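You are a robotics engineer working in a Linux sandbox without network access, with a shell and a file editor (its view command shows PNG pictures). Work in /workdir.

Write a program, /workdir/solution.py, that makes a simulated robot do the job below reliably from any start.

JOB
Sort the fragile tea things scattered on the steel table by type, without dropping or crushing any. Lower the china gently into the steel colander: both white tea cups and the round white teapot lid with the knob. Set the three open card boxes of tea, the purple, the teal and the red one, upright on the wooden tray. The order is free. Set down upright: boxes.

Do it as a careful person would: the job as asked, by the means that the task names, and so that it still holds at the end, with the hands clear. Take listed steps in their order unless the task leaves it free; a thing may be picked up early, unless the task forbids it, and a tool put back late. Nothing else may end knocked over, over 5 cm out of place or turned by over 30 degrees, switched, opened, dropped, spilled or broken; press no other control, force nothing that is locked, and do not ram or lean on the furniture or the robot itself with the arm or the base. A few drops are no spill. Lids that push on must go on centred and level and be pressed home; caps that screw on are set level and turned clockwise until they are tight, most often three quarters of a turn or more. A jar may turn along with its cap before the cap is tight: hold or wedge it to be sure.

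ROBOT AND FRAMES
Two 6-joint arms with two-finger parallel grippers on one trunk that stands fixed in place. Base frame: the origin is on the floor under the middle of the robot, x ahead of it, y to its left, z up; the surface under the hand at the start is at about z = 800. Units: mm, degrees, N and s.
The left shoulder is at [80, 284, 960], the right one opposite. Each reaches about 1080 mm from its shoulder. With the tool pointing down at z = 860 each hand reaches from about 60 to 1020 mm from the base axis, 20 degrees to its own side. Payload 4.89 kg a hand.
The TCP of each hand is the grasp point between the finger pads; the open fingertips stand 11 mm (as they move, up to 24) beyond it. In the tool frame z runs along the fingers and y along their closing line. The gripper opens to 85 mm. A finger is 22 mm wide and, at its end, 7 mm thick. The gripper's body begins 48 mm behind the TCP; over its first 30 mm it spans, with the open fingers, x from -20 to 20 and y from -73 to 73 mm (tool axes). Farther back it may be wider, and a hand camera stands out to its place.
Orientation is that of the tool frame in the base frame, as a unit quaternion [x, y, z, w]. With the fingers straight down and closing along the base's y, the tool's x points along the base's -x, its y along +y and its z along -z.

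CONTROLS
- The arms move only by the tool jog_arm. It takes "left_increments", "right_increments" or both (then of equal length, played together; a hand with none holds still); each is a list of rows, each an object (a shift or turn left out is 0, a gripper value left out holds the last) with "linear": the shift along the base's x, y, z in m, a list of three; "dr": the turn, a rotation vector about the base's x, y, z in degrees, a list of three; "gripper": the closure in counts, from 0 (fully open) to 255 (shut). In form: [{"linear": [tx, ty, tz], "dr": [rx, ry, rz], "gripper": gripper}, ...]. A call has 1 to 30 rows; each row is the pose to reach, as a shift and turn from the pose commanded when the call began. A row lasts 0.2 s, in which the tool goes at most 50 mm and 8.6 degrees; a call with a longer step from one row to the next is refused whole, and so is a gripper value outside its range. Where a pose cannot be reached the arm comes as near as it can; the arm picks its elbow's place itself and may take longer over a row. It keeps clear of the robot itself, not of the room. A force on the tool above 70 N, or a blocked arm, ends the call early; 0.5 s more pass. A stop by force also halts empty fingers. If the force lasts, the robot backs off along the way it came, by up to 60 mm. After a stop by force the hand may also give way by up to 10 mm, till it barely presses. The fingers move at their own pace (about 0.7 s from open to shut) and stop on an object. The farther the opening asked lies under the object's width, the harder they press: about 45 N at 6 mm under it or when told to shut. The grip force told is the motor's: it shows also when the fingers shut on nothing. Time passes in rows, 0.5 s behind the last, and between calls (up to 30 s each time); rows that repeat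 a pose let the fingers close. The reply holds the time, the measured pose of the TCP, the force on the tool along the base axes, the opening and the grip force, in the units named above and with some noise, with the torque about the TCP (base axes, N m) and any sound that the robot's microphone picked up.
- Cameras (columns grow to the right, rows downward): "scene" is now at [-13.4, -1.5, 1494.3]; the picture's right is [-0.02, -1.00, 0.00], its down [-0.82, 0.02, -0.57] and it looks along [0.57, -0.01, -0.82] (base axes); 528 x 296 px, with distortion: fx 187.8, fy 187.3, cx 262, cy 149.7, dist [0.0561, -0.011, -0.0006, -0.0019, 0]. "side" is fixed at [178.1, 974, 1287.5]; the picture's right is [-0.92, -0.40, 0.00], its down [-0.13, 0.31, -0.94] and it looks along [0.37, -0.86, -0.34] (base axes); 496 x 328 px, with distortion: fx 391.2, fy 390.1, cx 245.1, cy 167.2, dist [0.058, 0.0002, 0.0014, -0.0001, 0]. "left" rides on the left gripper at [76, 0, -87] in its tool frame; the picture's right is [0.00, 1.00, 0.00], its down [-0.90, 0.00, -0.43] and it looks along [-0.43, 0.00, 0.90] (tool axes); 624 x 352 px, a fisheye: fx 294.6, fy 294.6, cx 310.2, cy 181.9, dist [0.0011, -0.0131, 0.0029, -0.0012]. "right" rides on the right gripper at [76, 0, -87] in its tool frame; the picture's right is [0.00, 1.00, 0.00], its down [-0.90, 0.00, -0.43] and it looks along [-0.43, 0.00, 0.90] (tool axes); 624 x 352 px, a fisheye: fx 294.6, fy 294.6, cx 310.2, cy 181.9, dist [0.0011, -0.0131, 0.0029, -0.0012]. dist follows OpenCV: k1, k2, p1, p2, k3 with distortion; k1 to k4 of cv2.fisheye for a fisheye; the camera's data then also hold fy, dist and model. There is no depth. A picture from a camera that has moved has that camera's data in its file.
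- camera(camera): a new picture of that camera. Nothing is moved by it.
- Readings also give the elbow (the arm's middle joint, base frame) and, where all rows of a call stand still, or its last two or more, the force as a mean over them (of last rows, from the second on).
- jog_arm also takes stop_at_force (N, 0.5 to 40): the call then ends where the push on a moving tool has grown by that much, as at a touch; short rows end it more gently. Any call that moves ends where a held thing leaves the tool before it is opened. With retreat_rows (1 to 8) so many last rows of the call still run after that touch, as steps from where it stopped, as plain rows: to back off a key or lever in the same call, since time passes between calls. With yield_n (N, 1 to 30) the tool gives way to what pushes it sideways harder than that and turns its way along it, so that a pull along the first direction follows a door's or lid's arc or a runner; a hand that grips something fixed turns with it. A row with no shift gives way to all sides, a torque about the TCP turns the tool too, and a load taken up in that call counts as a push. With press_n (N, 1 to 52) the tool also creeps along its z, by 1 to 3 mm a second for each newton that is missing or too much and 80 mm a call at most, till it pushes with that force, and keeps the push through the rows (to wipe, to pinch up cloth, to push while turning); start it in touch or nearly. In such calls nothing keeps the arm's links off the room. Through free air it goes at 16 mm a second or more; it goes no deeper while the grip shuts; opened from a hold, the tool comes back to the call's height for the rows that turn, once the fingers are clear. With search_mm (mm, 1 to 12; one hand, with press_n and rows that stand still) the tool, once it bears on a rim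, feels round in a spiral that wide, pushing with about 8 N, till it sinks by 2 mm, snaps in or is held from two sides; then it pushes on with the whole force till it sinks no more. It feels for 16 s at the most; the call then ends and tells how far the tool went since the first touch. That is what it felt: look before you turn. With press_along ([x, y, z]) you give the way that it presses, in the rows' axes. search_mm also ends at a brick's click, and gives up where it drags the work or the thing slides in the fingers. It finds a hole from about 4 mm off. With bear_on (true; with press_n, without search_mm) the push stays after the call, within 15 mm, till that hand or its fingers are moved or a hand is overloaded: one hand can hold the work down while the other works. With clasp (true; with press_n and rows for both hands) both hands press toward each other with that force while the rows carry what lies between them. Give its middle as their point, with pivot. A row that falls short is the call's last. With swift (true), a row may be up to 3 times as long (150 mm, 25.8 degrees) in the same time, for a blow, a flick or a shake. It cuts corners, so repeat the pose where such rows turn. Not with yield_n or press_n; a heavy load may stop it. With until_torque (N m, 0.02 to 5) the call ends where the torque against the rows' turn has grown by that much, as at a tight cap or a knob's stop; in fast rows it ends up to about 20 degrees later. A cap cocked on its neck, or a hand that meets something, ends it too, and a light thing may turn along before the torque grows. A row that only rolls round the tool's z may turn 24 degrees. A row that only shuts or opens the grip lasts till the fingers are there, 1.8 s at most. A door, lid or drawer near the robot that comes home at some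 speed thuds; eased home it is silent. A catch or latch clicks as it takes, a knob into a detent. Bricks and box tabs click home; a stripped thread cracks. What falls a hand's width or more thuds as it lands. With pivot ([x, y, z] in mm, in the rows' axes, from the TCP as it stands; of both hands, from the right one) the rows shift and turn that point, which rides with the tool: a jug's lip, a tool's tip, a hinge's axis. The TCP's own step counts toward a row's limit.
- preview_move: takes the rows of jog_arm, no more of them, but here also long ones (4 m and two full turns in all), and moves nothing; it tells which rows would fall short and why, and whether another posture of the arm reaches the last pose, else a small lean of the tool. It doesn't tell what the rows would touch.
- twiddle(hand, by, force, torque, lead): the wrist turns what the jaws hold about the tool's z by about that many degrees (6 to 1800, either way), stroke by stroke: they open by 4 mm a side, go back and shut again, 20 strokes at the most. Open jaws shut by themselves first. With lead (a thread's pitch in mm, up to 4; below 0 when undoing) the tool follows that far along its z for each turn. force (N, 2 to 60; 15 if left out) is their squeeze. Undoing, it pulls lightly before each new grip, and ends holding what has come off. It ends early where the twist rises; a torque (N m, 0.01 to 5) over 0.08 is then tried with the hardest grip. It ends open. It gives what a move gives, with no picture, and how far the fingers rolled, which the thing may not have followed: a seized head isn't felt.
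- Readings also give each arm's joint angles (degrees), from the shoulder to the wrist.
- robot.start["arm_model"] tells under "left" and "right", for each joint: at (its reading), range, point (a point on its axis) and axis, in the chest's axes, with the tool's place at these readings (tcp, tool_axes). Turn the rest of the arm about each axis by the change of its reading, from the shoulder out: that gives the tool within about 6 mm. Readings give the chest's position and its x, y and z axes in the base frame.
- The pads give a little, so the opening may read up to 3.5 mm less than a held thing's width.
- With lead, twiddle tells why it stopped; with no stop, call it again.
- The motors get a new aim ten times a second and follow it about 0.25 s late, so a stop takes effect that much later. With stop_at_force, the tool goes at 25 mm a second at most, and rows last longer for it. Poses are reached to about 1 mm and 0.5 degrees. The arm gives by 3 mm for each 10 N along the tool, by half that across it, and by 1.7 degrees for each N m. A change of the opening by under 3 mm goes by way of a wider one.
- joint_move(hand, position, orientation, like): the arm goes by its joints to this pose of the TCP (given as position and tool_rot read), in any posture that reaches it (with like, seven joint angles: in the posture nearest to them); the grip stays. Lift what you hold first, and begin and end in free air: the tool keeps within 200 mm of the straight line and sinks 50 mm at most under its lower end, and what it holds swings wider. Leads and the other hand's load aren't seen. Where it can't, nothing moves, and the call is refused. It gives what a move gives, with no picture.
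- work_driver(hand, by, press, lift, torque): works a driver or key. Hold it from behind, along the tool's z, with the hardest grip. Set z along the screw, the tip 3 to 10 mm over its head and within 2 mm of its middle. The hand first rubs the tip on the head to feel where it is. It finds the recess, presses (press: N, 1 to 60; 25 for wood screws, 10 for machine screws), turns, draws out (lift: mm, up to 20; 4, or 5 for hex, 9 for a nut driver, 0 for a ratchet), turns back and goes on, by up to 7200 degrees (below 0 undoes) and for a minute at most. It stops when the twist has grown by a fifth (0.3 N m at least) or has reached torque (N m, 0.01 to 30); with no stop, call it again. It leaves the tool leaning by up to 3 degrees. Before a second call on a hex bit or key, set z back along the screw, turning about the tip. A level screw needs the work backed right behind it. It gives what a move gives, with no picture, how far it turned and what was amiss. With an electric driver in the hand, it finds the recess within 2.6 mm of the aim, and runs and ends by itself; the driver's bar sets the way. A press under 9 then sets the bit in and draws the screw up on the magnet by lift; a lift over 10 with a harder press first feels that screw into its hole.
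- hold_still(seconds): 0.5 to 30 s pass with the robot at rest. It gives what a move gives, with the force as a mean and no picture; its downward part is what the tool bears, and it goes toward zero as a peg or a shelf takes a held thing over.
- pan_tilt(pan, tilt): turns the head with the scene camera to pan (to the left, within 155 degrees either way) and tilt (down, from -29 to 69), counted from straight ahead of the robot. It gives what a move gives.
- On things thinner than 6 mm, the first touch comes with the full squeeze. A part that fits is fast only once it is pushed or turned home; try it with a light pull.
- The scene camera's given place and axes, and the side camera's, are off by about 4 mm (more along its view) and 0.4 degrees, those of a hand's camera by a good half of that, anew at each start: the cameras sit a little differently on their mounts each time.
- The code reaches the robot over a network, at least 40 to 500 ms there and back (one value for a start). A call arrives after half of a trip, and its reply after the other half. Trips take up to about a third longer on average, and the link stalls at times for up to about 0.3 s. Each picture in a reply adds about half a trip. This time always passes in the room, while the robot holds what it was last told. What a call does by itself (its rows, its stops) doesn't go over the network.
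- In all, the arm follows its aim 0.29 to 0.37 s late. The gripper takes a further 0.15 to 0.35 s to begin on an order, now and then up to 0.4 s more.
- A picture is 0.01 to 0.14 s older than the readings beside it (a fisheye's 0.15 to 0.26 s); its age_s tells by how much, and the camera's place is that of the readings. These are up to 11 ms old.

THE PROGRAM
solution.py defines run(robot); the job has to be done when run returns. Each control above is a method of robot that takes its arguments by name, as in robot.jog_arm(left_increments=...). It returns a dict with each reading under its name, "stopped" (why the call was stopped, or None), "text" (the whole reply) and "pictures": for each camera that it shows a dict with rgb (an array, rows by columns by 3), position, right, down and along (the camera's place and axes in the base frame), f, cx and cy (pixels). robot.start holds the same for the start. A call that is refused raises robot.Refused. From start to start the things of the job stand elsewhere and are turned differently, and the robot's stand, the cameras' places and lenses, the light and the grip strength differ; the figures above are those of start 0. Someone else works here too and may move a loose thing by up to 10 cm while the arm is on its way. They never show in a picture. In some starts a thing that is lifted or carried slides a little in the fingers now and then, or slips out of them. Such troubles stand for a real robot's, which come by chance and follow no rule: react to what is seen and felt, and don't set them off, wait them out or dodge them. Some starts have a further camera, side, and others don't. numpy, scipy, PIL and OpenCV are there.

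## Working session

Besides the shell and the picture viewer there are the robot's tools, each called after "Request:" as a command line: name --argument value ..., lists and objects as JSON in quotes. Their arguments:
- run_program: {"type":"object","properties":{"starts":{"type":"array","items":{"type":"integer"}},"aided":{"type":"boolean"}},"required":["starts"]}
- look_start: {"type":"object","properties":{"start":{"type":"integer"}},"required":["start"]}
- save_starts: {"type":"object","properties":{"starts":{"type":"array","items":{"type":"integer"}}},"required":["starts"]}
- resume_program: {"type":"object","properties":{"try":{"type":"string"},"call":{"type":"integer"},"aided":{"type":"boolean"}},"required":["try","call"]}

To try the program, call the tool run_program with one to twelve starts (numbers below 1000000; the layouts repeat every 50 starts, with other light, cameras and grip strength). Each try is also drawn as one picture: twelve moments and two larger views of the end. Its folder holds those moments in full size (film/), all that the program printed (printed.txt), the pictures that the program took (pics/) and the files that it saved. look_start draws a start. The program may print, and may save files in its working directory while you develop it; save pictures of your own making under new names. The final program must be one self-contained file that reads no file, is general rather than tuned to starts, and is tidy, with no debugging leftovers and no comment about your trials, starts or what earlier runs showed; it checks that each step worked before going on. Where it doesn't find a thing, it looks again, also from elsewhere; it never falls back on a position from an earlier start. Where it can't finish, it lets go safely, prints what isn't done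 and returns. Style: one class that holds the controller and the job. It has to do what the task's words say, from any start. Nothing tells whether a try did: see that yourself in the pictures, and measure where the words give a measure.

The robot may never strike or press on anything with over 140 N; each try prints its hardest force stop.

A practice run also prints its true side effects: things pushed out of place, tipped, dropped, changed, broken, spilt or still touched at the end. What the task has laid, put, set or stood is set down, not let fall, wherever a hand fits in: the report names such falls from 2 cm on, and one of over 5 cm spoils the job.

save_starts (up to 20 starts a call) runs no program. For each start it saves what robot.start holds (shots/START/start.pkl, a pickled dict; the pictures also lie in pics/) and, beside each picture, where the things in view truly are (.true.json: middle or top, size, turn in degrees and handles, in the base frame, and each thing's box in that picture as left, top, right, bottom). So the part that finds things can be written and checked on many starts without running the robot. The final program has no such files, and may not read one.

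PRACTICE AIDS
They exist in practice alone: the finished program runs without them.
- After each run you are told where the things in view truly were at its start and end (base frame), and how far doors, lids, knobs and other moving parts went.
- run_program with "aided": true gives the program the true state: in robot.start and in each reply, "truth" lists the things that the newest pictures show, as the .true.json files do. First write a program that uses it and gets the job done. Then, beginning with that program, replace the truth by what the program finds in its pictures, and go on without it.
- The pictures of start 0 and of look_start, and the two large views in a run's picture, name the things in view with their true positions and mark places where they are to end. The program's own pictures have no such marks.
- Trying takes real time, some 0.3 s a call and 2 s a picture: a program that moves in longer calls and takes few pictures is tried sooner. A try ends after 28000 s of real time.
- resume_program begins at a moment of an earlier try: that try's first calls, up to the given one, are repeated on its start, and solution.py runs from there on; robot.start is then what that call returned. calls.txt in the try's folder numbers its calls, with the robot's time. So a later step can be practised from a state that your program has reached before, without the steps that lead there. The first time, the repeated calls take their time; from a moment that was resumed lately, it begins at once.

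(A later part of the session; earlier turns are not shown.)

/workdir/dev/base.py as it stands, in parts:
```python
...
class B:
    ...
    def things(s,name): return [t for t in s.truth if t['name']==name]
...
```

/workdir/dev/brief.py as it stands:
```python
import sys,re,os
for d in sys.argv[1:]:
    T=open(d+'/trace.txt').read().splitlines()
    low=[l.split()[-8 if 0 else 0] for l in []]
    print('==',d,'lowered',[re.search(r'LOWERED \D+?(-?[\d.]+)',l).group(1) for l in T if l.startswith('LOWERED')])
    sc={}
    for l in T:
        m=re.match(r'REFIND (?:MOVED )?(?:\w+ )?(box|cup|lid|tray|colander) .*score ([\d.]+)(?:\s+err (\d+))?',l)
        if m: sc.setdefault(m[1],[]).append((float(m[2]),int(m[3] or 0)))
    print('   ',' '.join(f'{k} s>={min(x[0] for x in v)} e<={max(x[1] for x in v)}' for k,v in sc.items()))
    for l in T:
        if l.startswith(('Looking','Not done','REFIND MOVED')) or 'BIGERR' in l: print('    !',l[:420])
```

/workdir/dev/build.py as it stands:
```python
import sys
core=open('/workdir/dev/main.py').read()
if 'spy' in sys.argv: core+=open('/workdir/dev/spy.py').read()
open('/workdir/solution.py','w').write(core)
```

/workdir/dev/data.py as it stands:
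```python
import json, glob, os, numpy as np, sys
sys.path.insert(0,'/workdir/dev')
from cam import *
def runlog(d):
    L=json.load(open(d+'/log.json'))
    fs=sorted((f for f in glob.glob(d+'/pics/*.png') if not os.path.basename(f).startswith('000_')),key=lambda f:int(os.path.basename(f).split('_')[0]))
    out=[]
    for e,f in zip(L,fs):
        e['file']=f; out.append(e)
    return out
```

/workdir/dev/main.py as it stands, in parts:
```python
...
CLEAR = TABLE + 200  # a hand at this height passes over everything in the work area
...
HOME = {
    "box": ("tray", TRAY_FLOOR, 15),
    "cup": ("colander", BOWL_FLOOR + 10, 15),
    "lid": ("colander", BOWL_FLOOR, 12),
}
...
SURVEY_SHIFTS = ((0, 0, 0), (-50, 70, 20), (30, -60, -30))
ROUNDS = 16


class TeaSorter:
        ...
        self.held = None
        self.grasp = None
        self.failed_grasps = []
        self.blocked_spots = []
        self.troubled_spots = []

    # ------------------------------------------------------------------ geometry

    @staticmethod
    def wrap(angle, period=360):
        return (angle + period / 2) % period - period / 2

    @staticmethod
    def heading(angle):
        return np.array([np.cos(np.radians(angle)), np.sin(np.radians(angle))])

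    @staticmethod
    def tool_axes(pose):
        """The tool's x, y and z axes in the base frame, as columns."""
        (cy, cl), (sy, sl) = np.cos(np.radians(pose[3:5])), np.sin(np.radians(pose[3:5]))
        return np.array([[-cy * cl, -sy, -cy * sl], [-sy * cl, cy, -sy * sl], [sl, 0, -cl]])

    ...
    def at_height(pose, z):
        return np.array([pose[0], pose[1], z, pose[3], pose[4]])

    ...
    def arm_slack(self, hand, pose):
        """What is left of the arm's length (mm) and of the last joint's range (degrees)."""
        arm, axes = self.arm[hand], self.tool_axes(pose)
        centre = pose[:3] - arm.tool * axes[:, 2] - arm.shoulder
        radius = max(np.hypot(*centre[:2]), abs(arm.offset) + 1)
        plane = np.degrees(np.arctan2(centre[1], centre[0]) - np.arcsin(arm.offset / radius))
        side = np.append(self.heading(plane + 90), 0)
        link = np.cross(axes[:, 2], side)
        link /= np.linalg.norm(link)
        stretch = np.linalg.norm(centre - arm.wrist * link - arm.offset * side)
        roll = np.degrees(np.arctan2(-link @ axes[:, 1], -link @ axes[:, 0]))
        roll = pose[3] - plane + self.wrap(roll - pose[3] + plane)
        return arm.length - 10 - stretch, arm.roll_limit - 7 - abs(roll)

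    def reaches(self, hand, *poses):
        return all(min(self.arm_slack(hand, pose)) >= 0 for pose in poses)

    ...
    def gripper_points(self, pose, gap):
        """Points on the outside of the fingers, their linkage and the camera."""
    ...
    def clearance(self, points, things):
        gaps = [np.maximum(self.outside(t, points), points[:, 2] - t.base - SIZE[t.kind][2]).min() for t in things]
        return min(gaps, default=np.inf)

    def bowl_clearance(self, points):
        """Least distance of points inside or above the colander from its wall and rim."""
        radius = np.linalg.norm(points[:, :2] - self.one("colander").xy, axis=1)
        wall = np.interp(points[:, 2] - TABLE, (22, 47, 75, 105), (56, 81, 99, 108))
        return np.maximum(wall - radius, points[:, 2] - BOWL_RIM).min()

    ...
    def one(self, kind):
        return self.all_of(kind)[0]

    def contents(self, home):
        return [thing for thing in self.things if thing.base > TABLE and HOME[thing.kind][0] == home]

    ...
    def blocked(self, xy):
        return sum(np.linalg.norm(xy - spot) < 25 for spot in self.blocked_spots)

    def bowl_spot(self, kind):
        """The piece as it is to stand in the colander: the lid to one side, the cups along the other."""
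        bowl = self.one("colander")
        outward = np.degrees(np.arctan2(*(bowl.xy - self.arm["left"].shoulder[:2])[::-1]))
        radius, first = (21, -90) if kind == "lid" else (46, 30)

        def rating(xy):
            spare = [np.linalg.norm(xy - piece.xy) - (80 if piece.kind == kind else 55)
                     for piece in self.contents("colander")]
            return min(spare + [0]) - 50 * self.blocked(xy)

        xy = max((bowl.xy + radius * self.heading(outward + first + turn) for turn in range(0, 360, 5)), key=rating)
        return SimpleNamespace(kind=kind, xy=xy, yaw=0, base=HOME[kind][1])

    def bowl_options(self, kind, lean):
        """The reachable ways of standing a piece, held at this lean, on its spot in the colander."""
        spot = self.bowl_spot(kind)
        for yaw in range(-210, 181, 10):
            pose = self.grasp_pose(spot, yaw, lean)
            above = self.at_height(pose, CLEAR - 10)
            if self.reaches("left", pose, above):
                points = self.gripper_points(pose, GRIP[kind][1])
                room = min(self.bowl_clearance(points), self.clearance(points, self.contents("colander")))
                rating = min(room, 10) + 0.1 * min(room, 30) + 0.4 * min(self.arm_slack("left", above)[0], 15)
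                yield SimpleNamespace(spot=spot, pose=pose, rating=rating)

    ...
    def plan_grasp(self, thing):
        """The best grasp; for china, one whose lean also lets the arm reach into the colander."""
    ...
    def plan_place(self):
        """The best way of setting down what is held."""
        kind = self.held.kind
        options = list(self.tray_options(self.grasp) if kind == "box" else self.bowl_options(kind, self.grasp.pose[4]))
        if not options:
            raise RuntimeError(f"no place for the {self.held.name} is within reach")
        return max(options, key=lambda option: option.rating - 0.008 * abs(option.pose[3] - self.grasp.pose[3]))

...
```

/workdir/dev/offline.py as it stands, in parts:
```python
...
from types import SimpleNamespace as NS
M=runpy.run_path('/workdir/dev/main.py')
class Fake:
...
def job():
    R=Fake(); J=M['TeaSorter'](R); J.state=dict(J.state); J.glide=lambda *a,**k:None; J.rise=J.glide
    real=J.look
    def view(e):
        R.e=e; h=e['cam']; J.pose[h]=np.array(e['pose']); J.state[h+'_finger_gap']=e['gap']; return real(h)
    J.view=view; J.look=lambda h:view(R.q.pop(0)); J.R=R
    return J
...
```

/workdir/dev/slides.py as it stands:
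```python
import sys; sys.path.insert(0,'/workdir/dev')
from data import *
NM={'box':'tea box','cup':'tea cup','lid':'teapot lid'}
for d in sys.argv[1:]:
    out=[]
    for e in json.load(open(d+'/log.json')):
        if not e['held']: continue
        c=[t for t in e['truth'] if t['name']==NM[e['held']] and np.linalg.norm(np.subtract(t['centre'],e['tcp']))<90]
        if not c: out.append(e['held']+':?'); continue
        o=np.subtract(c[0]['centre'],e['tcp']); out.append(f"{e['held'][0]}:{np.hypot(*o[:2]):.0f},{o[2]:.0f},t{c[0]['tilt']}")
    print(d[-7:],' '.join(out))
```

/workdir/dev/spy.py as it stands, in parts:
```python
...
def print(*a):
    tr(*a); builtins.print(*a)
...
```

```bash
cd /workdir && python3 - <<'EOF'
p='dev/main.py'; s=open(p).read()
def rep(a,b):
    global s
    assert s.count(a)==1,(s.count(a),a)
    s=s.replace(a,b)
rep('''            above = self.at_height(pose, CLEAR - 10)
            if self.reaches("left", pose, above):
''','''            # Above the rim the arm may fall a little short; it stretches farther as it goes down.
            slack = self.arm_slack("left", self.at_height(pose, CLEAR - 10))[0]
            if self.reaches("left", pose) and slack > -20:
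''')
rep('''0.4 * min(self.arm_slack("left", above)[0], 15)''','''0.3 * min(slack, 10)''')
rep('''(21, -90) if kind == "lid" else (46, 30)''','''(21, TH) if kind == "lid" else (46, TH + 120)''')
rep('ROUNDS = 16\n','ROUNDS = 16\nTH = -90\n')
open(p,'w').write(s)
EOF
cat > dev/t_reach2.py <<'EOF'
from offline import *
def mk(kind,xy,yaw=0,base=800,name=None): return NS(kind=kind,name=name or kind,xy=np.array(xy,float),yaw=yaw,base=base,score=.5)
G=M['TeaSorter'].bowl_spot.__globals__
for th in eval(sys.argv[1]):
  G['TH']=th; print('TH',th)
  for c in((790,80),(840,80),(867,-6),(916,35),(920,-30),(940,-60),(960,-80),(990,-50)):
    J=job(); J.things=[mk('tray',(570,-320),90),mk('colander',c,90)]; o=f'{c}'
    for kind,xy in(('lid',(630,80)),('cup',(600,230)),('cup',(750,400))):
        t=mk(kind,xy); J.things.append(t)
        try:
            g=J.plan_grasp(t); J.held,J.grasp=t,g; p=J.plan_place(); P=J.gripper_points(p.pose,M['GRIP'][kind][1])
            o+=f' | {kind} L{g.pose[4]:.0f} y{p.pose[3]:.0f} s{J.arm_slack("left",J.at_height(p.pose,990))[0]:.0f}/{J.arm_slack("left",p.pose)[0]:.0f} r{J.bowl_clearance(P):.0f}/{min(99,J.clearance(P,J.contents("colander"))):.0f}'
            t.xy,t.base=p.spot.xy,p.spot.base
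        except RuntimeError as e: o+=f' | -'
    print(o)
EOF
cd dev && python3 t_reach2.py "[-90,-60,-30,0]"
```

```text
TH -90
(790, 80) | lid L18 y70 s68/102 r26/99 | cup L10 y-170 s61/88 r9/16 | cup L0 y-50 s101/133 r10/16
(840, 80) | lid L0 y0 s18/51 r17/99 | cup L10 y-170 s17/44 r10/15 | cup L0 y-50 s58/88 r9/16
(867, -6) | lid L18 y100 s12/40 r16/99 | cup L25 y-180 s14/35 r15/17 | cup L0 y-50 s-1/27 r8/16
(916, 35) | lid L25 y110 s16/41 r11/99 | cup L32 y-180 s14/31 r14/17 | cup L10 y130 s13/39 r7/16
(920, -30) | lid L32 y110 s11/33 r6/99 | cup L40 y-180 s1/14 r17/23 | cup L18 y130 s14/38 r4/17
(940, -60) | lid L40 y110 s5/22 r2/99 | - | -
(960, -80) | lid L40 y120 s-6/10 r-2/99 | - | -
(990, -50) | lid L40 y130 s-9/6 r-4/99 | - | -
TH -60
(790, 80) | lid L18 y100 s101/133 r26/99 | cup L10 y-140 s60/89 r9/16 | cup L0 y-20 s105/137 r10/16
(840, 80) | lid L0 y0 s8/41 r17/99 | cup L10 y-140 s18/45 r10/15 | cup L0 y-20 s62/92 r9/16
(867, -6) | lid L18 y110 s12/40 r23/99 | cup L32 y-150 s13/32 r17/20 | cup L0 y-20 s3/32 r8/16
(916, 35) | lid L25 y120 s18/43 r18/99 | cup L40 y-150 s9/24 r15/21 | cup L10 y150 s22/48 r1/12
(920, -30) | lid L32 y120 s15/36 r12/99 | cup L40 y-160 s-11/3 r12/16 | cup L18 y140 s23/47 r-4/3
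(940, -60) | lid L32 y130 s-5/14 r9/99 | cup L40 y140 s-1/12 r-14/14 | cup L25 y140 s19/40 r-4/2
(960, -80) | lid L40 y140 s1/15 r1/99 | - | -
(990, -50) | lid L40 y140 s-12/2 r2/99 | - | -
TH -30
(790, 80) | lid L18 y130 s121/152 r26/99 | cup L10 y-110 s60/90 r9/16 | cup L0 y10 s97/129 r10/16
(840, 80) | lid L10 y130 s43/74 r27/99 | cup L10 y-110 s18/46 r10/15 | cup L0 y10 s54/84 r9/16
(867, -6) | lid L18 y120 s13/40 r27/99 | cup L40 y-130 s4/22 r12/16 | cup L0 y10 s-5/23 r8/16
(916, 35) | lid L25 y120 s10/35 r21/99 | cup L40 y-140 s11/27 r4/14 | cup L10 y-170 s6/32 r7/16
(920, -30) | lid L32 y130 s18/37 r16/99 | cup L40 y-150 s-6/9 r3/14 | cup L25 y-170 s21/42 r3/15
(940, -60) | lid L40 y130 s14/29 r9/99 | cup L40 y-170 s-5/9 r-6/14 | cup L32 y-170 s8/26 r1/14
(960, -80) | lid L40 y130 s-13/1 r9/99 | cup L40 y140 s-6/7 r-15/14 | cup L32 y-180 s-7/10 r0/9
(990, -50) | - | - | -
TH 0
(790, 80) | lid L18 y-180 s118/149 r20/99 | cup L10 y-80 s60/91 r9/16 | cup L0 y40 s79/110 r10/16
(840, 80) | lid L10 y150 s45/76 r26/99 | cup L10 y-80 s18/47 r10/15 | cup L0 y40 s36/65 r9/16
(867, -6) | lid L18 y140 s21/47 r25/99 | cup L18 y90 s13/39 r5/17 | cup L18 y-140 s5/30 r4/17
(916, 35) | lid L25 y150 s27/50 r21/99 | cup L25 y100 s12/35 r2/18 | cup L32 y-140 s7/27 r2/13
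(920, -30) | lid L32 y140 s21/40 r14/99 | cup L32 y100 s2/23 r-1/19 | cup L32 y-150 s-11/8 r-1/8
(940, -60) | lid L40 y140 s18/32 r8/99 | cup L40 y110 s10/26 r-9/21 | cup L32 y130 s13/31 r-12/-2
(960, -80) | lid L40 y140 s-9/5 r9/99 | cup L40 y120 s-0/14 r-12/17 | cup L40 y130 s11/24 r-15/0
(990, -50) | - | cup L40 y140 s4/17 r-15/99 | cup L40 y140 s3/16 r-15/-6
```

```bash
cd /workdir && python3 - <<'EOF'
p='dev/main.py'; s=open(p).read()
def rep(a,b):
    global s
    assert s.count(a)==1,(s.count(a),a)
    s=s.replace(a,b)
rep('TH = -90\n','')
a=s.index('    def bowl_spot'); b=s.index('    def bowl_options')
s=s[:a]+'''    def bowl_spot(self, kind):
        """The piece as it is to stand in the colander: the three go round its middle, a third of a turn apart."""
        bowl, pieces = self.one("colander"), self.contents("colander")
        outward = bowl.xy - self.arm["left"].shoulder[:2]
        if pieces:
            first = self.bearing(pieces[0].xy - bowl.xy) + 120
        else:  # near the end of the arm's reach the far side is kept free of cups
            first = self.bearing(outward) - (90 if np.hypot(*outward) < 895 else 30)

        def rating(xy):
            spare = [np.linalg.norm(xy - piece.xy) - (80 if piece.kind == kind else 55) for piece in pieces]
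            return min(spare + [0]) - 50 * self.blocked(xy)

        radius = 21 if kind == "lid" else 46
        xy = max((bowl.xy + radius * self.heading(first + turn) for turn in range(0, 360, 5)), key=rating)
        return SimpleNamespace(kind=kind, xy=xy, yaw=0, base=HOME[kind][1])

'''+s[b:]
rep('''    @staticmethod
    def tool_axes''','''    @staticmethod
    def bearing(way):
        return np.degrees(np.arctan2(way[1], way[0]))

    @staticmethod
    def tool_axes''')
rep('''        plane = np.degrees(np.arctan2(centre[1], centre[0]) - np.arcsin(arm.offset / radius))''','''        plane = self.bearing(centre) - np.degrees(np.arcsin(arm.offset / radius))''')
rep('''        roll = np.degrees(np.arctan2(-link @ axes[:, 1], -link @ axes[:, 0]))
        roll = pose[3] - plane + self.wrap(roll - pose[3] + plane)''','''        roll = pose[3] - plane + self.wrap(self.bearing(-link @ axes) - pose[3] + plane)''')
open(p,'w').write(s)
EOF
cd dev && python3 t_reach2.py "[0]"; cd ..; awk 'length>120{print FILENAME": "FNR": "length}' dev/main.py; python3 dev/build.py spy; grep -A3 'REFIND red box' runs/011_start118/trace.txt | grep -E 'GRASP|descend<pick' | cut -c1-200
```

```text
TH 0
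(790, 80) | lid L18 y70 s68/102 r26/99 | cup L10 y-170 s61/88 r9/16 | cup L0 y-50 s101/133 r10/16
(840, 80) | lid L0 y0 s18/51 r17/99 | cup L10 y-170 s17/44 r10/15 | cup L0 y-50 s58/88 r9/16
(867, -6) | lid L18 y120 s13/40 r27/99 | cup L40 y-130 s4/22 r12/16 | cup L0 y10 s-5/23 r8/16
(916, 35) | lid L25 y120 s10/35 r21/99 | cup L40 y-140 s11/27 r4/14 | cup L10 y-170 s6/32 r7/16
(920, -30) | lid L32 y130 s18/37 r16/99 | cup L40 y-150 s-6/9 r3/14 | cup L25 y-170 s21/42 r3/15
(940, -60) | lid L40 y130 s14/29 r9/99 | cup L40 y-170 s-5/9 r-6/14 | cup L32 y-170 s8/26 r1/14
(960, -80) | lid L40 y130 s-13/1 r9/99 | cup L40 y140 s-6/7 r-15/14 | cup L32 y-180 s-7/10 r0/9
(990, -50) | - | - | -
GRASP red box [500. -34. 860.  -6.   0.] gap 84 shift 0 room 1.2
  #49 156.9 descend<pick r [499.8, -34.0, 860.9] F[-0.3, 1.5, -0.2] gap 83.7 g 0.1 q 106.3,33.8 stopped in row 10 (right hand): touch  [('tea box', [498.0, -32.0, 839.0], -7.0, 0)]
GRASP red box [500. -34. 860.  -6.   0.] gap 78 shift 0 room 2.1
  #69 210.7 descend<pick r [501.0, -34.8, 858.7] F[0.0, -0.7, -0.5] gap 78.1 g 0.1 q 106.3,34.0   [('tea box', [498.0, -32.0, 839.0], -7.0, 0)]
```

```bash
cd /workdir/dev && python3 - <<'EOF'
from offline import *
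J=job(); print(J.arm)
for c in((867,-6),(916,35),(920,-30),(940,-60)): print(c,np.linalg.norm(c-J.arm['left'].shoulder[:2]))
EOF
```

```text
{'left': namespace(shoulder=array([ 60.1, 419.9, 960. ]), length=np.float64(816.9432716203089), offset=np.float64(-134.05713999999998), wrist=np.float64(99.98649908862694), tool=np.float64(241.99482371112074), roll_limit=175.0), 'right': namespace(shoulder=array([  60.1, -420.1,  960. ]), length=np.float64(816.981107132369), offset=np.float64(133.98796000000007), wrist=np.float64(100.0393442153126), tool=np.float64(241.9698323252404), roll_limit=175.0)}
(867, -6) 912.4025537009418
(916, 35) 938.4630093935509
(920, -30) 970.4833950150821
(940, -60) 1002.2614529153558
```

```bash
cd /workdir && sed -i 's/np.hypot(\*outward) < 895/np.hypot(*outward) < 960/' dev/main.py && python3 dev/build.py spy && cd dev && python3 t_reach2.py "[0]" | cut -c1-120
```

```text
TH 0
(790, 80) | lid L18 y70 s68/102 r26/99 | cup L10 y-170 s61/88 r9/16 | cup L0 y-50 s101/133 r10/16
(840, 80) | lid L0 y0 s18/51 r17/99 | cup L10 y-170 s17/44 r10/15 | cup L0 y-50 s58/88 r9/16
(867, -6) | lid L18 y100 s12/40 r16/99 | cup L25 y-180 s14/35 r15/17 | cup L0 y-50 s-1/27 r8/16
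(916, 35) | lid L25 y110 s16/41 r11/99 | cup L32 y-180 s14/31 r14/17 | cup L10 y130 s13/39 r7/16
(920, -30) | lid L32 y130 s18/37 r16/99 | cup L40 y-150 s-6/9 r3/14 | cup L25 y-170 s21/42 r3/15
(940, -60) | lid L40 y130 s14/29 r9/99 | cup L40 y-170 s-5/9 r-6/14 | cup L32 y-170 s8/26 r1/14
(960, -80) | lid L40 y130 s-13/1 r9/99 | cup L40 y140 s-6/7 r-15/14 | cup L32 y-180 s-7/10 r0/9
(990, -50) | - | - | -
```

Request:
run_program --starts '[102,116,107,108,109,111,112,113,114,115]' --aided true

```text
start 102: the program ran to its end; ended at 310 s after 115 calls; force stops 0; side effects: none; picture: runs/012_start102/film.png
truly, at the start (base frame, mm): tea box middle [456.0, 219.0, 839.0], turned -6.0 degrees; wooden tray middle [570.0, -320.0, 831.0], turned -90.0 degrees; tea box middle [818.0, -241.0, 839.0], turned -1.0 degrees; tea box middle [479.0, 5.0, 839.0], turned -149.0 degrees; tea cup middle [750.0, 322.0, 835.0], turned 8.0 degrees; colander middle [867.0, -6.0, 862.0], turned 92.0 degrees; tea cup middle [596.0, 233.0, 835.0], turned -173.0 degrees; teapot lid middle [636.0, 87.0, 820.0], turned -153.0 degrees; measuring spoon middle [520.0, 328.0, 803.0], turned 0.0 degrees; measuring spoon middle [523.0, 399.0, 803.0], turned 0.0 degrees
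truly, at the end (base frame, mm): tea box middle [550.0, -190.0, 848.0], turned 0.0 degrees; wooden tray middle [570.0, -320.0, 831.0], turned -90.0 degrees; tea box middle [556.0, -447.0, 848.0], turned 4.0 degrees; tea box middle [560.0, -318.0, 848.0], turned -179.0 degrees; tea cup middle [911.0, 4.0, 868.0], turned -109.0 degrees; colander middle [867.0, -6.0, 862.0], turned 92.0 degrees; tea cup middle [830.0, 20.0, 868.0], turned -44.0 degrees; teapot lid middle [863.0, -26.0, 842.0], turned -42.0 degrees; measuring spoon middle [520.0, 328.0, 803.0], turned 0.0 degrees; measuring spoon middle [523.0, 399.0, 803.0], turned 0.0 degrees
truly, parts that move: front handle of the herb box turns from 0 (shut) to 95 (open) degrees: 0 at the start, 0 to 0 on the way, 0 at the end; front handle of the second large storage box turns from 0 (shut) to 95 (open) degrees: 0 at the start, 0 to 0 on the way, 0 at the end; front handle of the first large storage box turns from 0 (shut) to 95 (open) degrees: 0 at the start, 0 to 0 on the way, 0 at the end; kettle lid turns from 0 (shut) to 82 (open) degrees: -0 at the start, -0 to -0 on the way, -0 at the end; kettle switch turns from 0 (shut) to 14 (open) degrees: 0 at the start, 0 to 0 on the way, 0 at the end; kitchen scale tare button slides from 0 (shut) to 2 (open) mm: -0 at the start, -0 to -0 on the way, -0 at the end
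All the tea things are sorted.

start 116: the program ran to its end; ended at 329 s after 120 calls; force stops 0; side effects: none; picture: runs/012_start116/film.png
truly, at the start (base frame, mm): tea box middle [480.0, 200.0, 839.0], turned -90.0 degrees; wooden tray middle [570.0, -320.0, 831.0], turned -90.0 degrees; tea box middle [864.0, -177.0, 839.0], turned -137.0 degrees; tea box middle [480.0, 38.0, 839.0], turned 136.0 degrees; tea cup middle [722.0, 292.0, 835.0], turned 68.0 degrees; colander middle [840.0, 80.0, 862.0], turned -90.0 degrees; tea cup middle [569.0, 226.0, 835.0], turned -91.0 degrees; teapot lid middle [634.0, 7.0, 820.0], turned 32.0 degrees; measuring spoon middle [519.0, 328.0, 803.0], turned 0.0 degrees; measuring spoon middle [522.0, 399.0, 803.0], turned 0.0 degrees
truly, at the end (base frame, mm): tea box middle [569.0, -445.0, 848.0], turned -178.0 degrees; wooden tray middle [570.0, -320.0, 831.0], turned -90.0 degrees; tea box middle [564.0, -323.0, 848.0], turned -179.0 degrees; tea box middle [571.0, -214.0, 848.0], turned 180.0 degrees; tea cup middle [812.0, 116.0, 868.0], turned 176.0 degrees; colander middle [840.0, 80.0, 862.0], turned -90.0 degrees; tea cup middle [885.0, 81.0, 867.0], turned -102.0 degrees; teapot lid middle [830.0, 62.0, 842.0], turned 32.0 degrees; measuring spoon middle [519.0, 328.0, 803.0], turned 0.0 degrees; measuring spoon middle [522.0, 399.0, 803.0], turned 0.0 degrees
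truly, parts that move: front handle of the herb box turns from 0 (shut) to 95 (open) degrees: 0 at the start, 0 to 0 on the way, 0 at the end; front handle of the second large storage box turns from 0 (shut) to 95 (open) degrees: 0 at the start, 0 to 0 on the way, 0 at the end; front handle of the first large storage box turns from 0 (shut) to 95 (open) degrees: 0 at the start, 0 to 0 on the way, 0 at the end; kettle lid turns from 0 (shut) to 82 (open) degrees: -0 at the start, -0 to -0 on the way, -0 at the end; kitchen scale tare button slides from 0 (shut) to 2 (open) mm: -0 at the start, -0 to -0 on the way, -0 at the end; kettle switch turns from 0 (shut) to 14 (open) degrees: 0 at the start, 0 to 0 on the way, 0 at the end
All the tea things are sorted.

start 107: the program ran to its end; ended at 368 s after 116 calls; force stops 0; side effects: none; picture: runs/012_start107/film.png
truly, at the start (base frame, mm): tea box middle [552.0, 258.0, 839.0], turned -153.0 degrees; wooden tray middle [614.0, -335.0, 831.0], turned -88.0 degrees; tea box middle [919.0, -171.0, 839.0], turned 170.0 degrees; tea box middle [520.0, 53.0, 839.0], turned 81.0 degrees; tea cup middle [679.0, 543.0, 835.0], turned -93.0 degrees; colander middle [890.0, 130.0, 862.0], turned -90.0 degrees; tea cup middle [689.0, 261.0, 835.0], turned -101.0 degrees; teapot lid middle [666.0, 115.0, 820.0], turned 71.0 degrees; measuring spoon middle [569.0, 378.0, 803.0], turned 0.0 degrees; measuring spoon middle [572.0, 449.0, 803.0], turned 0.0 degrees
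truly, at the end (base frame, mm): tea box middle [617.0, -471.0, 848.0], turned -178.0 degrees; wooden tray middle [614.0, -335.0, 831.0], turned -88.0 degrees; tea box middle [601.0, -230.0, 848.0], turned -178.0 degrees; tea box middle [608.0, -350.0, 848.0], turned 2.0 degrees; tea cup middle [847.0, 146.0, 869.0], turned -96.0 degrees; colander middle [890.0, 130.0, 862.0], turned -90.0 degrees; tea cup middle [927.0, 154.0, 867.0], turned 137.0 degrees; teapot lid middle [888.0, 110.0, 842.0], turned 171.0 degrees; measuring spoon middle [569.0, 378.0, 803.0], turned 0.0 degrees
truly, parts that move: front handle of the herb box turns from 0 (shut) to 95 (open) degrees: 0 at the start, 0 to 0 on the way, 0 at the end; kettle lid turns from 0 (shut) to 82 (open) degrees: -0 at the start, -0 to -0 on the way, -0 at the end; kitchen scale tare button slides from 0 (shut) to 2 (open) mm: -0 at the start, -0 to -0 on the way, -0 at the end; kettle switch turns from 0 (shut) to 14 (open) degrees: 0 at the start, 0 to 0 on the way, 0 at the end; front handle of the second large storage box turns from 0 (shut) to 95 (open) degrees: 0 at the start, 0 to 0 on the way, 0 at the end; front handle of the first large storage box turns from 0 (shut) to 95 (open) degrees: 0 at the start, 0 to 0 on the way, 0 at the end
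All the tea things are sorted.

start 108: the program ran to its end; ended at 341 s after 125 calls; force stops 0; side effects: none; picture: runs/012_start108/film.png
truly, at the start (base frame, mm): tea box middle [456.0, 139.0, 839.0], turned 141.0 degrees; wooden tray middle [570.0, -370.0, 831.0], turned -90.0 degrees; tea box middle [867.0, -211.0, 839.0], turned -153.0 degrees; tea box middle [474.0, -54.0, 839.0], turned 26.0 degrees; tea cup middle [781.0, 531.0, 835.0], turned 32.0 degrees; colander middle [868.0, 24.0, 862.0], turned -2.0 degrees; tea cup middle [646.0, 108.0, 835.0], turned -23.0 degrees; teapot lid middle [628.0, -33.0, 820.0], turned -127.0 degrees; measuring spoon middle [520.0, 278.0, 803.0], turned 0.0 degrees; measuring spoon middle [523.0, 349.0, 803.0], turned 0.0 degrees
truly, at the end (base frame, mm): tea box middle [568.0, -376.0, 848.0], turned -180.0 degrees; wooden tray middle [570.0, -370.0, 831.0], turned -90.0 degrees; tea box middle [563.0, -495.0, 848.0], turned -180.0 degrees; tea box middle [563.0, -257.0, 848.0], turned 0.0 degrees; tea cup middle [911.0, 38.0, 867.0], turned 1.0 degrees; colander middle [868.0, 24.0, 862.0], turned -2.0 degrees; tea cup middle [830.0, 49.0, 869.0], turned 15.0 degrees; teapot lid middle [863.0, 5.0, 842.0], turned -126.0 degrees; measuring spoon middle [520.0, 278.0, 803.0], turned 0.0 degrees; measuring spoon middle [523.0, 349.0, 803.0], turned 0.0 degrees
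truly, parts that move: front handle of the second large storage box turns from 0 (shut) to 95 (open) degrees: 0 at the start, 0 to 0 on the way, 0 at the end; front handle of the herb box turns from 0 (shut) to 95 (open) degrees: 0 at the start, 0 to 0 on the way, 0 at the end; front handle of the first large storage box turns from 0 (shut) to 95 (open) degrees: 0 at the start, 0 to 0 on the way, 0 at the end; kettle lid turns from 0 (shut) to 82 (open) degrees: -0 at the start, -0 to -0 on the way, -0 at the end; kettle switch turns from 0 (shut) to 14 (open) degrees: 0 at the start, 0 to 0 on the way, 0 at the end; kitchen scale tare button slides from 0 (shut) to 2 (open) mm: -0 at the start, -0 to -0 on the way, -0 at the end
All the tea things are sorted.

start 109: the program ran to its end; ended at 310 s after 119 calls; force stops 0; side effects: none; picture: runs/012_start109/film.png
truly, at the start (base frame, mm): tea box middle [419.0, 230.0, 839.0], turned -179.0 degrees; wooden tray middle [520.0, -320.0, 831.0], turned -90.0 degrees; tea box middle [770.0, -157.0, 839.0], turned 39.0 degrees; tea box middle [430.0, 20.0, 839.0], turned -90.0 degrees; tea cup middle [782.0, 411.0, 835.0], turned 165.0 degrees; colander middle [839.0, 97.0, 862.0], turned 175.0 degrees; tea cup middle [639.0, 367.0, 835.0], turned 154.0 degrees; teapot lid middle [524.0, 56.0, 820.0], turned -86.0 degrees; measuring spoon middle [473.0, 399.0, 803.0], turned 0.0 degrees; measuring spoon middle [470.0, 328.0, 803.0], turned 0.0 degrees
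truly, at the end (base frame, mm): tea box middle [515.0, -213.0, 848.0], turned -180.0 degrees; wooden tray middle [520.0, -320.0, 831.0], turned -90.0 degrees; tea box middle [518.0, -453.0, 848.0], turned 0.0 degrees; tea box middle [520.0, -335.0, 848.0], turned 0.0 degrees; tea cup middle [884.0, 100.0, 862.0], turned 134.0 degrees; colander middle [839.0, 97.0, 862.0], turned 175.0 degrees; tea cup middle [823.0, 138.0, 867.0], turned -115.0 degrees; teapot lid middle [827.0, 79.0, 842.0], turned -85.0 degrees; measuring spoon middle [470.0, 328.0, 803.0], turned 0.0 degrees; measuring spoon middle [473.0, 399.0, 803.0], turned 0.0 degrees
truly, parts that move: front handle of the herb box turns from 0 (shut) to 95 (open) degrees: 0 at the start, 0 to 0 on the way, 0 at the end; front handle of the second large storage box turns from 0 (shut) to 95 (open) degrees: 0 at the start, 0 to 0 on the way, 0 at the end; front handle of the first large storage box turns from 0 (shut) to 95 (open) degrees: 0 at the start, 0 to 0 on the way, 0 at the end; kettle lid turns from 0 (shut) to 82 (open) degrees: -0 at the start, -0 to -0 on the way, -0 at the end; kettle switch turns from 0 (shut) to 14 (open) degrees: 0 at the start, 0 to 0 on the way, 0 at the end; kitchen scale tare button slides from 0 (shut) to 2 (open) mm: -0 at the start, -0 to -0 on the way, -0 at the end
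All the tea things are sorted.

start 111: the program ran to its end; ended at 347 s after 121 calls; force stops 0; side effects: none; picture: runs/012_start111/film.png
truly, at the start (base frame, mm): tea box middle [509.0, 154.0, 839.0], turned 1.0 degrees; wooden tray middle [620.0, -370.0, 831.0], turned -90.0 degrees; tea box middle [871.0, -203.0, 839.0], turned 155.0 degrees; tea box middle [530.0, -30.0, 839.0], turned -90.0 degrees; tea cup middle [918.0, 335.0, 835.0], turned 108.0 degrees; colander middle [890.0, 30.0, 862.0], turned -90.0 degrees; tea cup middle [733.0, 286.0, 835.0], turned 6.0 degrees; teapot lid middle [646.0, 19.0, 820.0], turned 112.0 degrees
truly, at the end (base frame, mm): tea box middle [612.0, -504.0, 848.0], turned 1.0 degrees; wooden tray middle [620.0, -370.0, 831.0], turned -90.0 degrees; tea box middle [617.0, -262.0, 848.0], turned -180.0 degrees; tea box middle [614.0, -384.0, 848.0], turned -180.0 degrees; tea cup middle [865.0, 69.0, 862.0], turned 119.0 degrees; colander middle [890.0, 30.0, 862.0], turned -90.0 degrees; tea cup middle [934.0, 39.0, 867.0], turned -4.0 degrees; teapot lid middle [883.0, 12.0, 842.0], turned -138.0 degrees; measuring spoon middle [570.0, 278.0, 803.0], turned 0.0 degrees; measuring spoon middle [573.0, 349.0, 803.0], turned 0.0 degrees
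truly, parts that move: front handle of the herb box turns from 0 (shut) to 95 (open) degrees: 0 at the start, 0 to 0 on the way, 0 at the end; front handle of the second large storage box turns from 0 (shut) to 95 (open) degrees: 0 at the start, 0 to 0 on the way, 0 at the end; front handle of the first large storage box turns from 0 (shut) to 95 (open) degrees: 0 at the start, 0 to 0 on the way, 0 at the end; kettle switch turns from 0 (shut) to 14 (open) degrees: 0 at the start, 0 to 0 on the way, 0 at the end; kitchen scale tare button slides from 0 (shut) to 2 (open) mm: -0 at the start, -0 to -0 on the way, -0 at the end; kettle lid turns from 0 (shut) to 82 (open) degrees: -0 at the start, -0 to -0 on the way, -0 at the end
All the tea things are sorted.

start 112: the program ran to its end; ended at 307 s after 115 calls; force stops 0; side effects: none; picture: runs/012_start112/film.png
truly, at the start (base frame, mm): tea box middle [469.0, 234.0, 839.0], turned -1.0 degrees; wooden tray middle [535.0, -305.0, 831.0], turned 94.0 degrees; tea box middle [819.0, -202.0, 839.0], turned -130.0 degrees; tea box middle [473.0, 54.0, 839.0], turned -10.0 degrees; tea cup middle [831.0, 490.0, 835.0], turned 9.0 degrees; colander middle [840.0, 80.0, 862.0], turned -90.0 degrees; tea cup middle [810.0, 308.0, 835.0], turned -16.0 degrees; teapot lid middle [609.0, 143.0, 820.0], turned 178.0 degrees; measuring spoon middle [520.0, 328.0, 803.0], turned 0.0 degrees; measuring spoon middle [523.0, 399.0, 803.0], turned 0.0 degrees
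truly, at the end (base frame, mm): tea box middle [528.0, -315.0, 848.0], turned 6.0 degrees; wooden tray middle [535.0, -305.0, 831.0], turned 94.0 degrees; tea box middle [536.0, -435.0, 848.0], turned -175.0 degrees; tea box middle [516.0, -186.0, 848.0], turned 4.0 degrees; tea cup middle [826.0, 122.0, 862.0], turned 109.0 degrees; colander middle [840.0, 80.0, 862.0], turned -90.0 degrees; tea cup middle [884.0, 90.0, 862.0], turned 126.0 degrees; teapot lid middle [830.0, 62.0, 842.0], turned 179.0 degrees; measuring spoon middle [520.0, 328.0, 803.0], turned 0.0 degrees; measuring spoon middle [523.0, 399.0, 803.0], turned 0.0 degrees
truly, parts that move: front handle of the herb box turns from 0 (shut) to 95 (open) degrees: 0 at the start, 0 to 0 on the way, 0 at the end; front handle of the second large storage box turns from 0 (shut) to 95 (open) degrees: 0 at the start, 0 to 0 on the way, 0 at the end; front handle of the first large storage box turns from 0 (shut) to 95 (open) degrees: 0 at the start, 0 to 0 on the way, 0 at the end; kettle lid turns from 0 (shut) to 82 (open) degrees: -0 at the start, -0 to -0 on the way, -0 at the end; kettle switch turns from 0 (shut) to 14 (open) degrees: 0 at the start, 0 to 0 on the way, 0 at the end; kitchen scale tare button slides from 0 (shut) to 2 (open) mm: -0 at the start, -0 to -0 on the way, -0 at the end
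All the tea things are sorted.

start 113: the program ran to its end; ended at 325 s after 120 calls; force stops 0; side effects: none; picture: runs/012_start113/film.png
truly, at the start (base frame, mm): tea box middle [460.0, 264.0, 839.0], turned 170.0 degrees; wooden tray middle [570.0, -270.0, 831.0], turned -90.0 degrees; tea box middle [850.0, -189.0, 839.0], turned -178.0 degrees; tea box middle [453.0, 89.0, 839.0], turned 77.0 degrees; tea cup middle [786.0, 587.0, 835.0], turned -106.0 degrees; colander middle [840.0, 130.0, 862.0], turned -90.0 degrees; tea cup middle [621.0, 220.0, 835.0], turned -128.0 degrees; teapot lid middle [570.0, 96.0, 820.0], turned 70.0 degrees; measuring spoon middle [520.0, 378.0, 803.0], turned 0.0 degrees; measuring spoon middle [523.0, 449.0, 803.0], turned 0.0 degrees
truly, at the end (base frame, mm): tea box middle [566.0, -164.0, 848.0], turned 180.0 degrees; wooden tray middle [570.0, -270.0, 831.0], turned -90.0 degrees; tea box middle [561.0, -407.0, 848.0], turned 180.0 degrees; tea box middle [564.0, -286.0, 848.0], turned 1.0 degrees; tea cup middle [815.0, 169.0, 862.0], turned -101.0 degrees; colander middle [840.0, 130.0, 862.0], turned -90.0 degrees; tea cup middle [884.0, 135.0, 867.0], turned -127.0 degrees; teapot lid middle [829.0, 112.0, 842.0], turned 71.0 degrees; measuring spoon middle [520.0, 378.0, 803.0], turned 0.0 degrees; measuring spoon middle [523.0, 449.0, 803.0], turned 0.0 degrees
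truly, parts that move: front handle of the herb box turns from 0 (shut) to 95 (open) degrees: 0 at the start, 0 to 0 on the way, 0 at the end; kettle lid turns from 0 (shut) to 82 (open) degrees: -0 at the start, -0 to -0 on the way, -0 at the end; front handle of the second large storage box turns from 0 (shut) to 95 (open) degrees: 0 at the start, 0 to 0 on the way, 0 at the end; front handle of the first large storage box turns from 0 (shut) to 95 (open) degrees: 0 at the start, 0 to 0 on the way, 0 at the end; kettle switch turns from 0 (shut) to 14 (open) degrees: 0 at the start, 0 to 0 on the way, 0 at the end; kitchen scale tare button slides from 0 (shut) to 2 (open) mm: -0 at the start, -0 to -0 on the way, -0 at the end
All the tea things are sorted.

start 114: the program ran to its end; ended at 312 s after 117 calls; force stops 0; side effects: none; picture: runs/012_start114/film.png
truly, at the start (base frame, mm): tea box middle [613.0, 213.0, 839.0], turned 77.0 degrees; wooden tray middle [570.0, -320.0, 831.0], turned -90.0 degrees; tea box middle [817.0, -188.0, 839.0], turned -60.0 degrees; tea box middle [463.0, 11.0, 839.0], turned 148.0 degrees; tea cup middle [860.0, 361.0, 835.0], turned -105.0 degrees; colander middle [840.0, 80.0, 862.0], turned -90.0 degrees; tea cup middle [757.0, 337.0, 835.0], turned -174.0 degrees; teapot lid middle [629.0, 61.0, 820.0], turned 158.0 degrees; measuring spoon middle [519.0, 328.0, 803.0], turned 0.0 degrees; measuring spoon middle [522.0, 399.0, 803.0], turned 0.0 degrees
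truly, at the end (base frame, mm): tea box middle [565.0, -211.0, 848.0], turned 1.0 degrees; wooden tray middle [570.0, -320.0, 831.0], turned -90.0 degrees; tea box middle [567.0, -451.0, 848.0], turned 1.0 degrees; tea box middle [564.0, -333.0, 848.0], turned -179.0 degrees; tea cup middle [803.0, 107.0, 869.0], turned 15.0 degrees; colander middle [840.0, 80.0, 862.0], turned -90.0 degrees; tea cup middle [883.0, 91.0, 866.0], turned 175.0 degrees; teapot lid middle [831.0, 61.0, 842.0], turned 160.0 degrees; measuring spoon middle [519.0, 328.0, 803.0], turned 0.0 degrees; measuring spoon middle [522.0, 399.0, 803.0], turned 0.0 degrees
truly, parts that move: front handle of the herb box turns from 0 (shut) to 95 (open) degrees: 0 at the start, 0 to 0 on the way, 0 at the end; front handle of the second large storage box turns from 0 (shut) to 95 (open) degrees: 0 at the start, 0 to 0 on the way, 0 at the end; front handle of the first large storage box turns from 0 (shut) to 95 (open) degrees: 0 at the start, 0 to 0 on the way, 0 at the end; kettle lid turns from 0 (shut) to 82 (open) degrees: -0 at the start, -0 to -0 on the way, -0 at the end; kettle switch turns from 0 (shut) to 14 (open) degrees: 0 at the start, 0 to 0 on the way, 0 at the end; kitchen scale tare button slides from 0 (shut) to 2 (open) mm: -0 at the start, -0 to -0 on the way, -0 at the end
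All the tea things are sorted.

start 115: the program ran to its end; ended at 321 s after 114 calls; force stops 0; side effects: none; picture: runs/012_start115/film.png
truly, at the start (base frame, mm): tea box middle [479.0, 136.0, 839.0], turned 87.0 degrees; wooden tray middle [570.0, -370.0, 831.0], turned -90.0 degrees; tea box middle [818.0, -253.0, 839.0], turned 168.0 degrees; tea box middle [480.0, -30.0, 839.0], turned -90.0 degrees; tea cup middle [827.0, 256.0, 835.0], turned -51.0 degrees; colander middle [840.0, 30.0, 862.0], turned -90.0 degrees; tea cup middle [610.0, 105.0, 835.0], turned -172.0 degrees; teapot lid middle [591.0, -12.0, 820.0], turned -16.0 degrees; measuring spoon middle [520.0, 278.0, 803.0], turned 0.0 degrees; measuring spoon middle [523.0, 349.0, 803.0], turned 0.0 degrees
truly, at the end (base frame, mm): tea box middle [565.0, -502.0, 848.0], turned 0.0 degrees; wooden tray middle [570.0, -370.0, 831.0], turned -90.0 degrees; tea box middle [563.0, -380.0, 848.0], turned -180.0 degrees; tea box middle [563.0, -262.0, 848.0], turned 0.0 degrees; tea cup middle [820.0, 70.0, 862.0], turned 11.0 degrees; colander middle [840.0, 30.0, 862.0], turned -90.0 degrees; tea cup middle [884.0, 39.0, 866.0], turned -171.0 degrees; teapot lid middle [831.0, 10.0, 842.0], turned 25.0 degrees; measuring spoon middle [520.0, 278.0, 803.0], turned 0.0 degrees; measuring spoon middle [523.0, 349.0, 803.0], turned 0.0 degrees
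truly, parts that move: front handle of the second large storage box turns from 0 (shut) to 95 (open) degrees: 0 at the start, 0 to 0 on the way, 0 at the end; front handle of the herb box turns from 0 (shut) to 95 (open) degrees: 0 at the start, 0 to 0 on the way, 0 at the end; front handle of the first large storage box turns from 0 (shut) to 95 (open) degrees: 0 at the start, 0 to 0 on the way, 0 at the end; kettle lid turns from 0 (shut) to 82 (open) degrees: -0 at the start, -0 to -0 on the way, -0 at the end; kettle switch turns from 0 (shut) to 14 (open) degrees: 0 at the start, 0 to 0 on the way, 0 at the end; kitchen scale tare button slides from 0 (shut) to 2 (open) mm: -0 at the start, -0 to -0 on the way, -0 at the end
All the tea things are sorted.
```

```bash
cd /workdir && python3 dev/brief.py runs/012* | grep -v '! SURVEY' | cut -c1-150; python3 dev/slides.py runs/012*
```

```text
== runs/012_start102 lowered ['-0.9', '0.1', '0.3', '2.3', '5.6', '3.8']
    box s>=0.37 e<=14 tray s>=0.37 e<=17 lid s>=0.43 e<=2 colander s>=0.3 e<=7 cup s>=0.32 e<=4
    ! REFIND MOVED tray [ 553. -317.] 92.0 by 19.0 score 0.37  err 17 z 800 tilt 0 BIGERR
    ! REFIND teal box [ 567.5 -441.9] 4.0 by 11.2 score 0.43  err 13 z 809 tilt 0 BIGERR
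    ! REFIND purple box [470. 218.] 174.0 by 11.4 score 0.37  err 14 z 800 tilt 0 BIGERR
== runs/012_start107 lowered ['0.8', '0.6', '1.4', '3.4', '9.9', '8.5']
    box s>=0.42 e<=8 tray s>=0.41 e<=8 lid s>=0.44 e<=2 colander s>=0.34 e<=4 cup s>=0.29 e<=4
== runs/012_start108 lowered ['0.8', '0.4', '0.5', '0.0', '2.6', '4.4']
    box s>=0.34 e<=35 tray s>=0.39 e<=6 lid s>=0.5 e<=4 colander s>=0.31 e<=4 cup s>=0.29 e<=4
    ! REFIND MOVED purple box [489. 124.] 140.0 by 37.6 score 0.34  err 35 z 800 tilt 0 BIGERR
    ! REFIND MOVED purple box [516. 102.] 140.0 by 34.8 score 0.44  err 1 z 800 tilt 0
== runs/012_start109 lowered ['-0.8', '1.5', '1.1', '2.2', '6.3', '6.6']
    box s>=0.42 e<=7 tray s>=0.4 e<=6 lid s>=0.39 e<=5 colander s>=0.31 e<=12 cup s>=0.37 e<=13
    ! REFIND colander [827.5  98. ] 195.0 by 7.6 score 0.32  err 12 z 800 tilt 0 BIGERR
    ! REFIND cup [896.7 102.4] 0.0 by 10.0 score 0.43  err 13 z 810 tilt 23 BIGERR
== runs/012_start111 lowered ['1.3', '1.0', '0.4', '0.5', '2.8', '3.0']
    box s>=0.33 e<=18 tray s>=0.43 e<=8 lid s>=0.55 e<=1 colander s>=0.29 e<=2 cup s>=0.34 e<=15
    ! REFIND MOVED red box [557.  11.] 90.0 by 48.4 score 0.33  err 18 z 800 tilt 0 BIGERR
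    ! REFIND MOVED red box [556.  29.] 90.0 by 18.0 score 0.5  err 2 z 800 tilt 0
    ! REFIND MOVED cup [857.3  81.6] 150.0 by 22.4 score 0.46  err 15 z 811 tilt 28 BIGERR
== runs/012_start112 lowered ['0.1', '0.7', '-0.2', '1.8', '5.1', '4.1']
    box s>=0.38 e<=5 tray s>=0.41 e<=6 lid s>=0.52 e<=1 colander s>=0.35 e<=3 cup s>=0.4 e<=15
    ! REFIND cup [895.8  98.8] 0.0 by 12.7 score 0.4  err 15 z 813 tilt 22 BIGERR
    ! REFIND MOVED cup [820.7 134.9] 120.0 by 15.2 score 0.41  err 14 z 813 tilt 22 BIGERR
== runs/012_start113 lowered ['0.7', '0.5', '1.0', '3.6', '4.1', '2.8']
    box s>=0.38 e<=9 tray s>=0.41 e<=10 lid s>=0.51 e<=2 colander s>=0.33 e<=3 cup s>=0.24 e<=13
    ! REFIND purple box [451. 262.] 170.0 by 9.2 score 0.39  err 9 z 800 tilt 0 BIGERR
    ! REFIND MOVED purple box [466. 262.] 170.0 by 15.0 score 0.39  err 6 z 800 tilt 0
    ! REFIND MOVED cup [810.  180.8] 150.0 by 22.8 score 0.46  err 13 z 810 tilt 26 BIGERR
== runs/012_start114 lowered ['1.1', '0.1', '0.5', '0.8', '3.7', '3.4']
    box s>=0.36 e<=3 tray s>=0.42 e<=4 lid s>=0.51 e<=3 colander s>=0.38 e<=3 cup s>=0.36 e<=3
== runs/012_start115 lowered ['1.1', '0.4', '0.7', '2.0', '3.1', '3.4']
    box s>=0.32 e<=5 tray s>=0.44 e<=2 lid s>=0.52 e<=1 colander s>=0.33 e<=2 cup s>=0.34 e<=14
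    ! REFIND MOVED cup [818.8  84. ] 150.0 by 28.7 score 0.42  err 14 z 811 tilt 27 BIGERR
== runs/012_start116 lowered ['0.4', '-0.4', '-0.1', '-0.4', '-0.5', '2.3']
    box s>=0.44 e<=4 tray s>=0.39 e<=7 lid s>=0.52 e<=0 colander s>=0.36 e<=3 cup s>=0.37 e<=3
tart102 b:2,-20,t0 b:4,-21,t0 b:15,-21,t0 l:3,-30,t0 c:7,-23,t0 c:3,-22,t0
tart107 b:1,-21,t0 b:6,-21,t0 b:5,-22,t0 l:3,-28,t0 c:2,-25,t0 c:4,-23,t0
tart108 b:3,-22,t0 b:1,-22,t0 b:3,-22,t0 l:5,-28,t0 c:3,-24,t0 c:3,-22,t0
tart109 b:1,-20,t0 b:1,-22,t0 b:4,-23,t0 l:4,-28,t0 c:4,-22,t0 c:5,-21,t0
tart111 b:1,-23,t0 b:0,-22,t0 b:0,-21,t0 l:4,-30,t0 c:6,-24,t0 c:2,-22,t0
tart112 b:4,-21,t0 b:3,-22,t0 b:5,-21,t0 l:0,-29,t0 c:2,-23,t0 c:1,-22,t0
tart113 b:2,-22,t0 b:1,-21,t0 b:3,-22,t0 l:2,-28,t0 c:3,-23,t0 c:1,-22,t0
tart114 b:3,-22,t0 b:2,-21,t0 b:0,-21,t0 l:2,-27,t0 c:4,-23,t0 c:4,-24,t0
tart115 b:4,-22,t0 b:6,-21,t0 b:5,-22,t0 l:4,-28,t0 c:4,-24,t0 c:2,-22,t0
tart116 b:25,-21,t0 b:2,-21,t0 b:5,-21,t0 l:1,-28,t0 c:5,-21,t0 c:5,-24,t0
```

```bash
cd /workdir && grep -B3 -A4 -m1 'Looking' runs/011_start116/trace.txt | cut -c1-150; sed -n 64,74p runs/011_start116/calls.txt | tr '\n' ';'
```

```text
  #63 188.6 glide<travel<approach<pick l [631.3, 7.3, 1010.0] F[-1.0, -0.3, -0.3] gap 85.2 g 0.0 q 72.3,24.8   
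REFIND lid [633.   7.] 0.0 by 1.4 score 0.58  err 1 z 800 tilt 0
  #65 195.4 descend<approach<pick l [633.0, 7.6, 884.7] F[-0.7, -0.4, -0.2] gap 41.8 g 0.1 q 82.2,24.7   
Looking again: the lid is not seen where it was expected.
  #67 197.4 set_gap<free_hands<recover l [633.0, 7.6, 884.6] F[0.3, 0.6, 0.0] gap 84.6 g 0.0 q 82.2,24.7   
  #68 200.5 glide<rise<free_hands<recover l [632.5, 6.8, 998.7] F[0.6, 0.9, 0.2] gap 84.6 g 0.1 q 73.1,24.8   
  #69 206.3 glide<survey l [449.8, 509.9, 1199.9] F[0.8, -0.1, -0.2] gap 84.6 g 0.0 q 86.5,-28.6   
  #69 206.3 glide<survey r [429.8, 68.3, 1201.3] F[1.0, 0.6, -0.7] gap 83.4 g 0.1 q 54.9,36.6   
64 188.8 s camera;65 195.4 s jog_arm;66 195.6 s camera;67 197.4 s jog_arm;68 200.5 s jog_arm;69 206.3 s jog_arm;70 206.5 s camera;71 206.8 s camera;72 210.9 s jog_arm;73 211.1 s camera;74 211.4 s camera;
```

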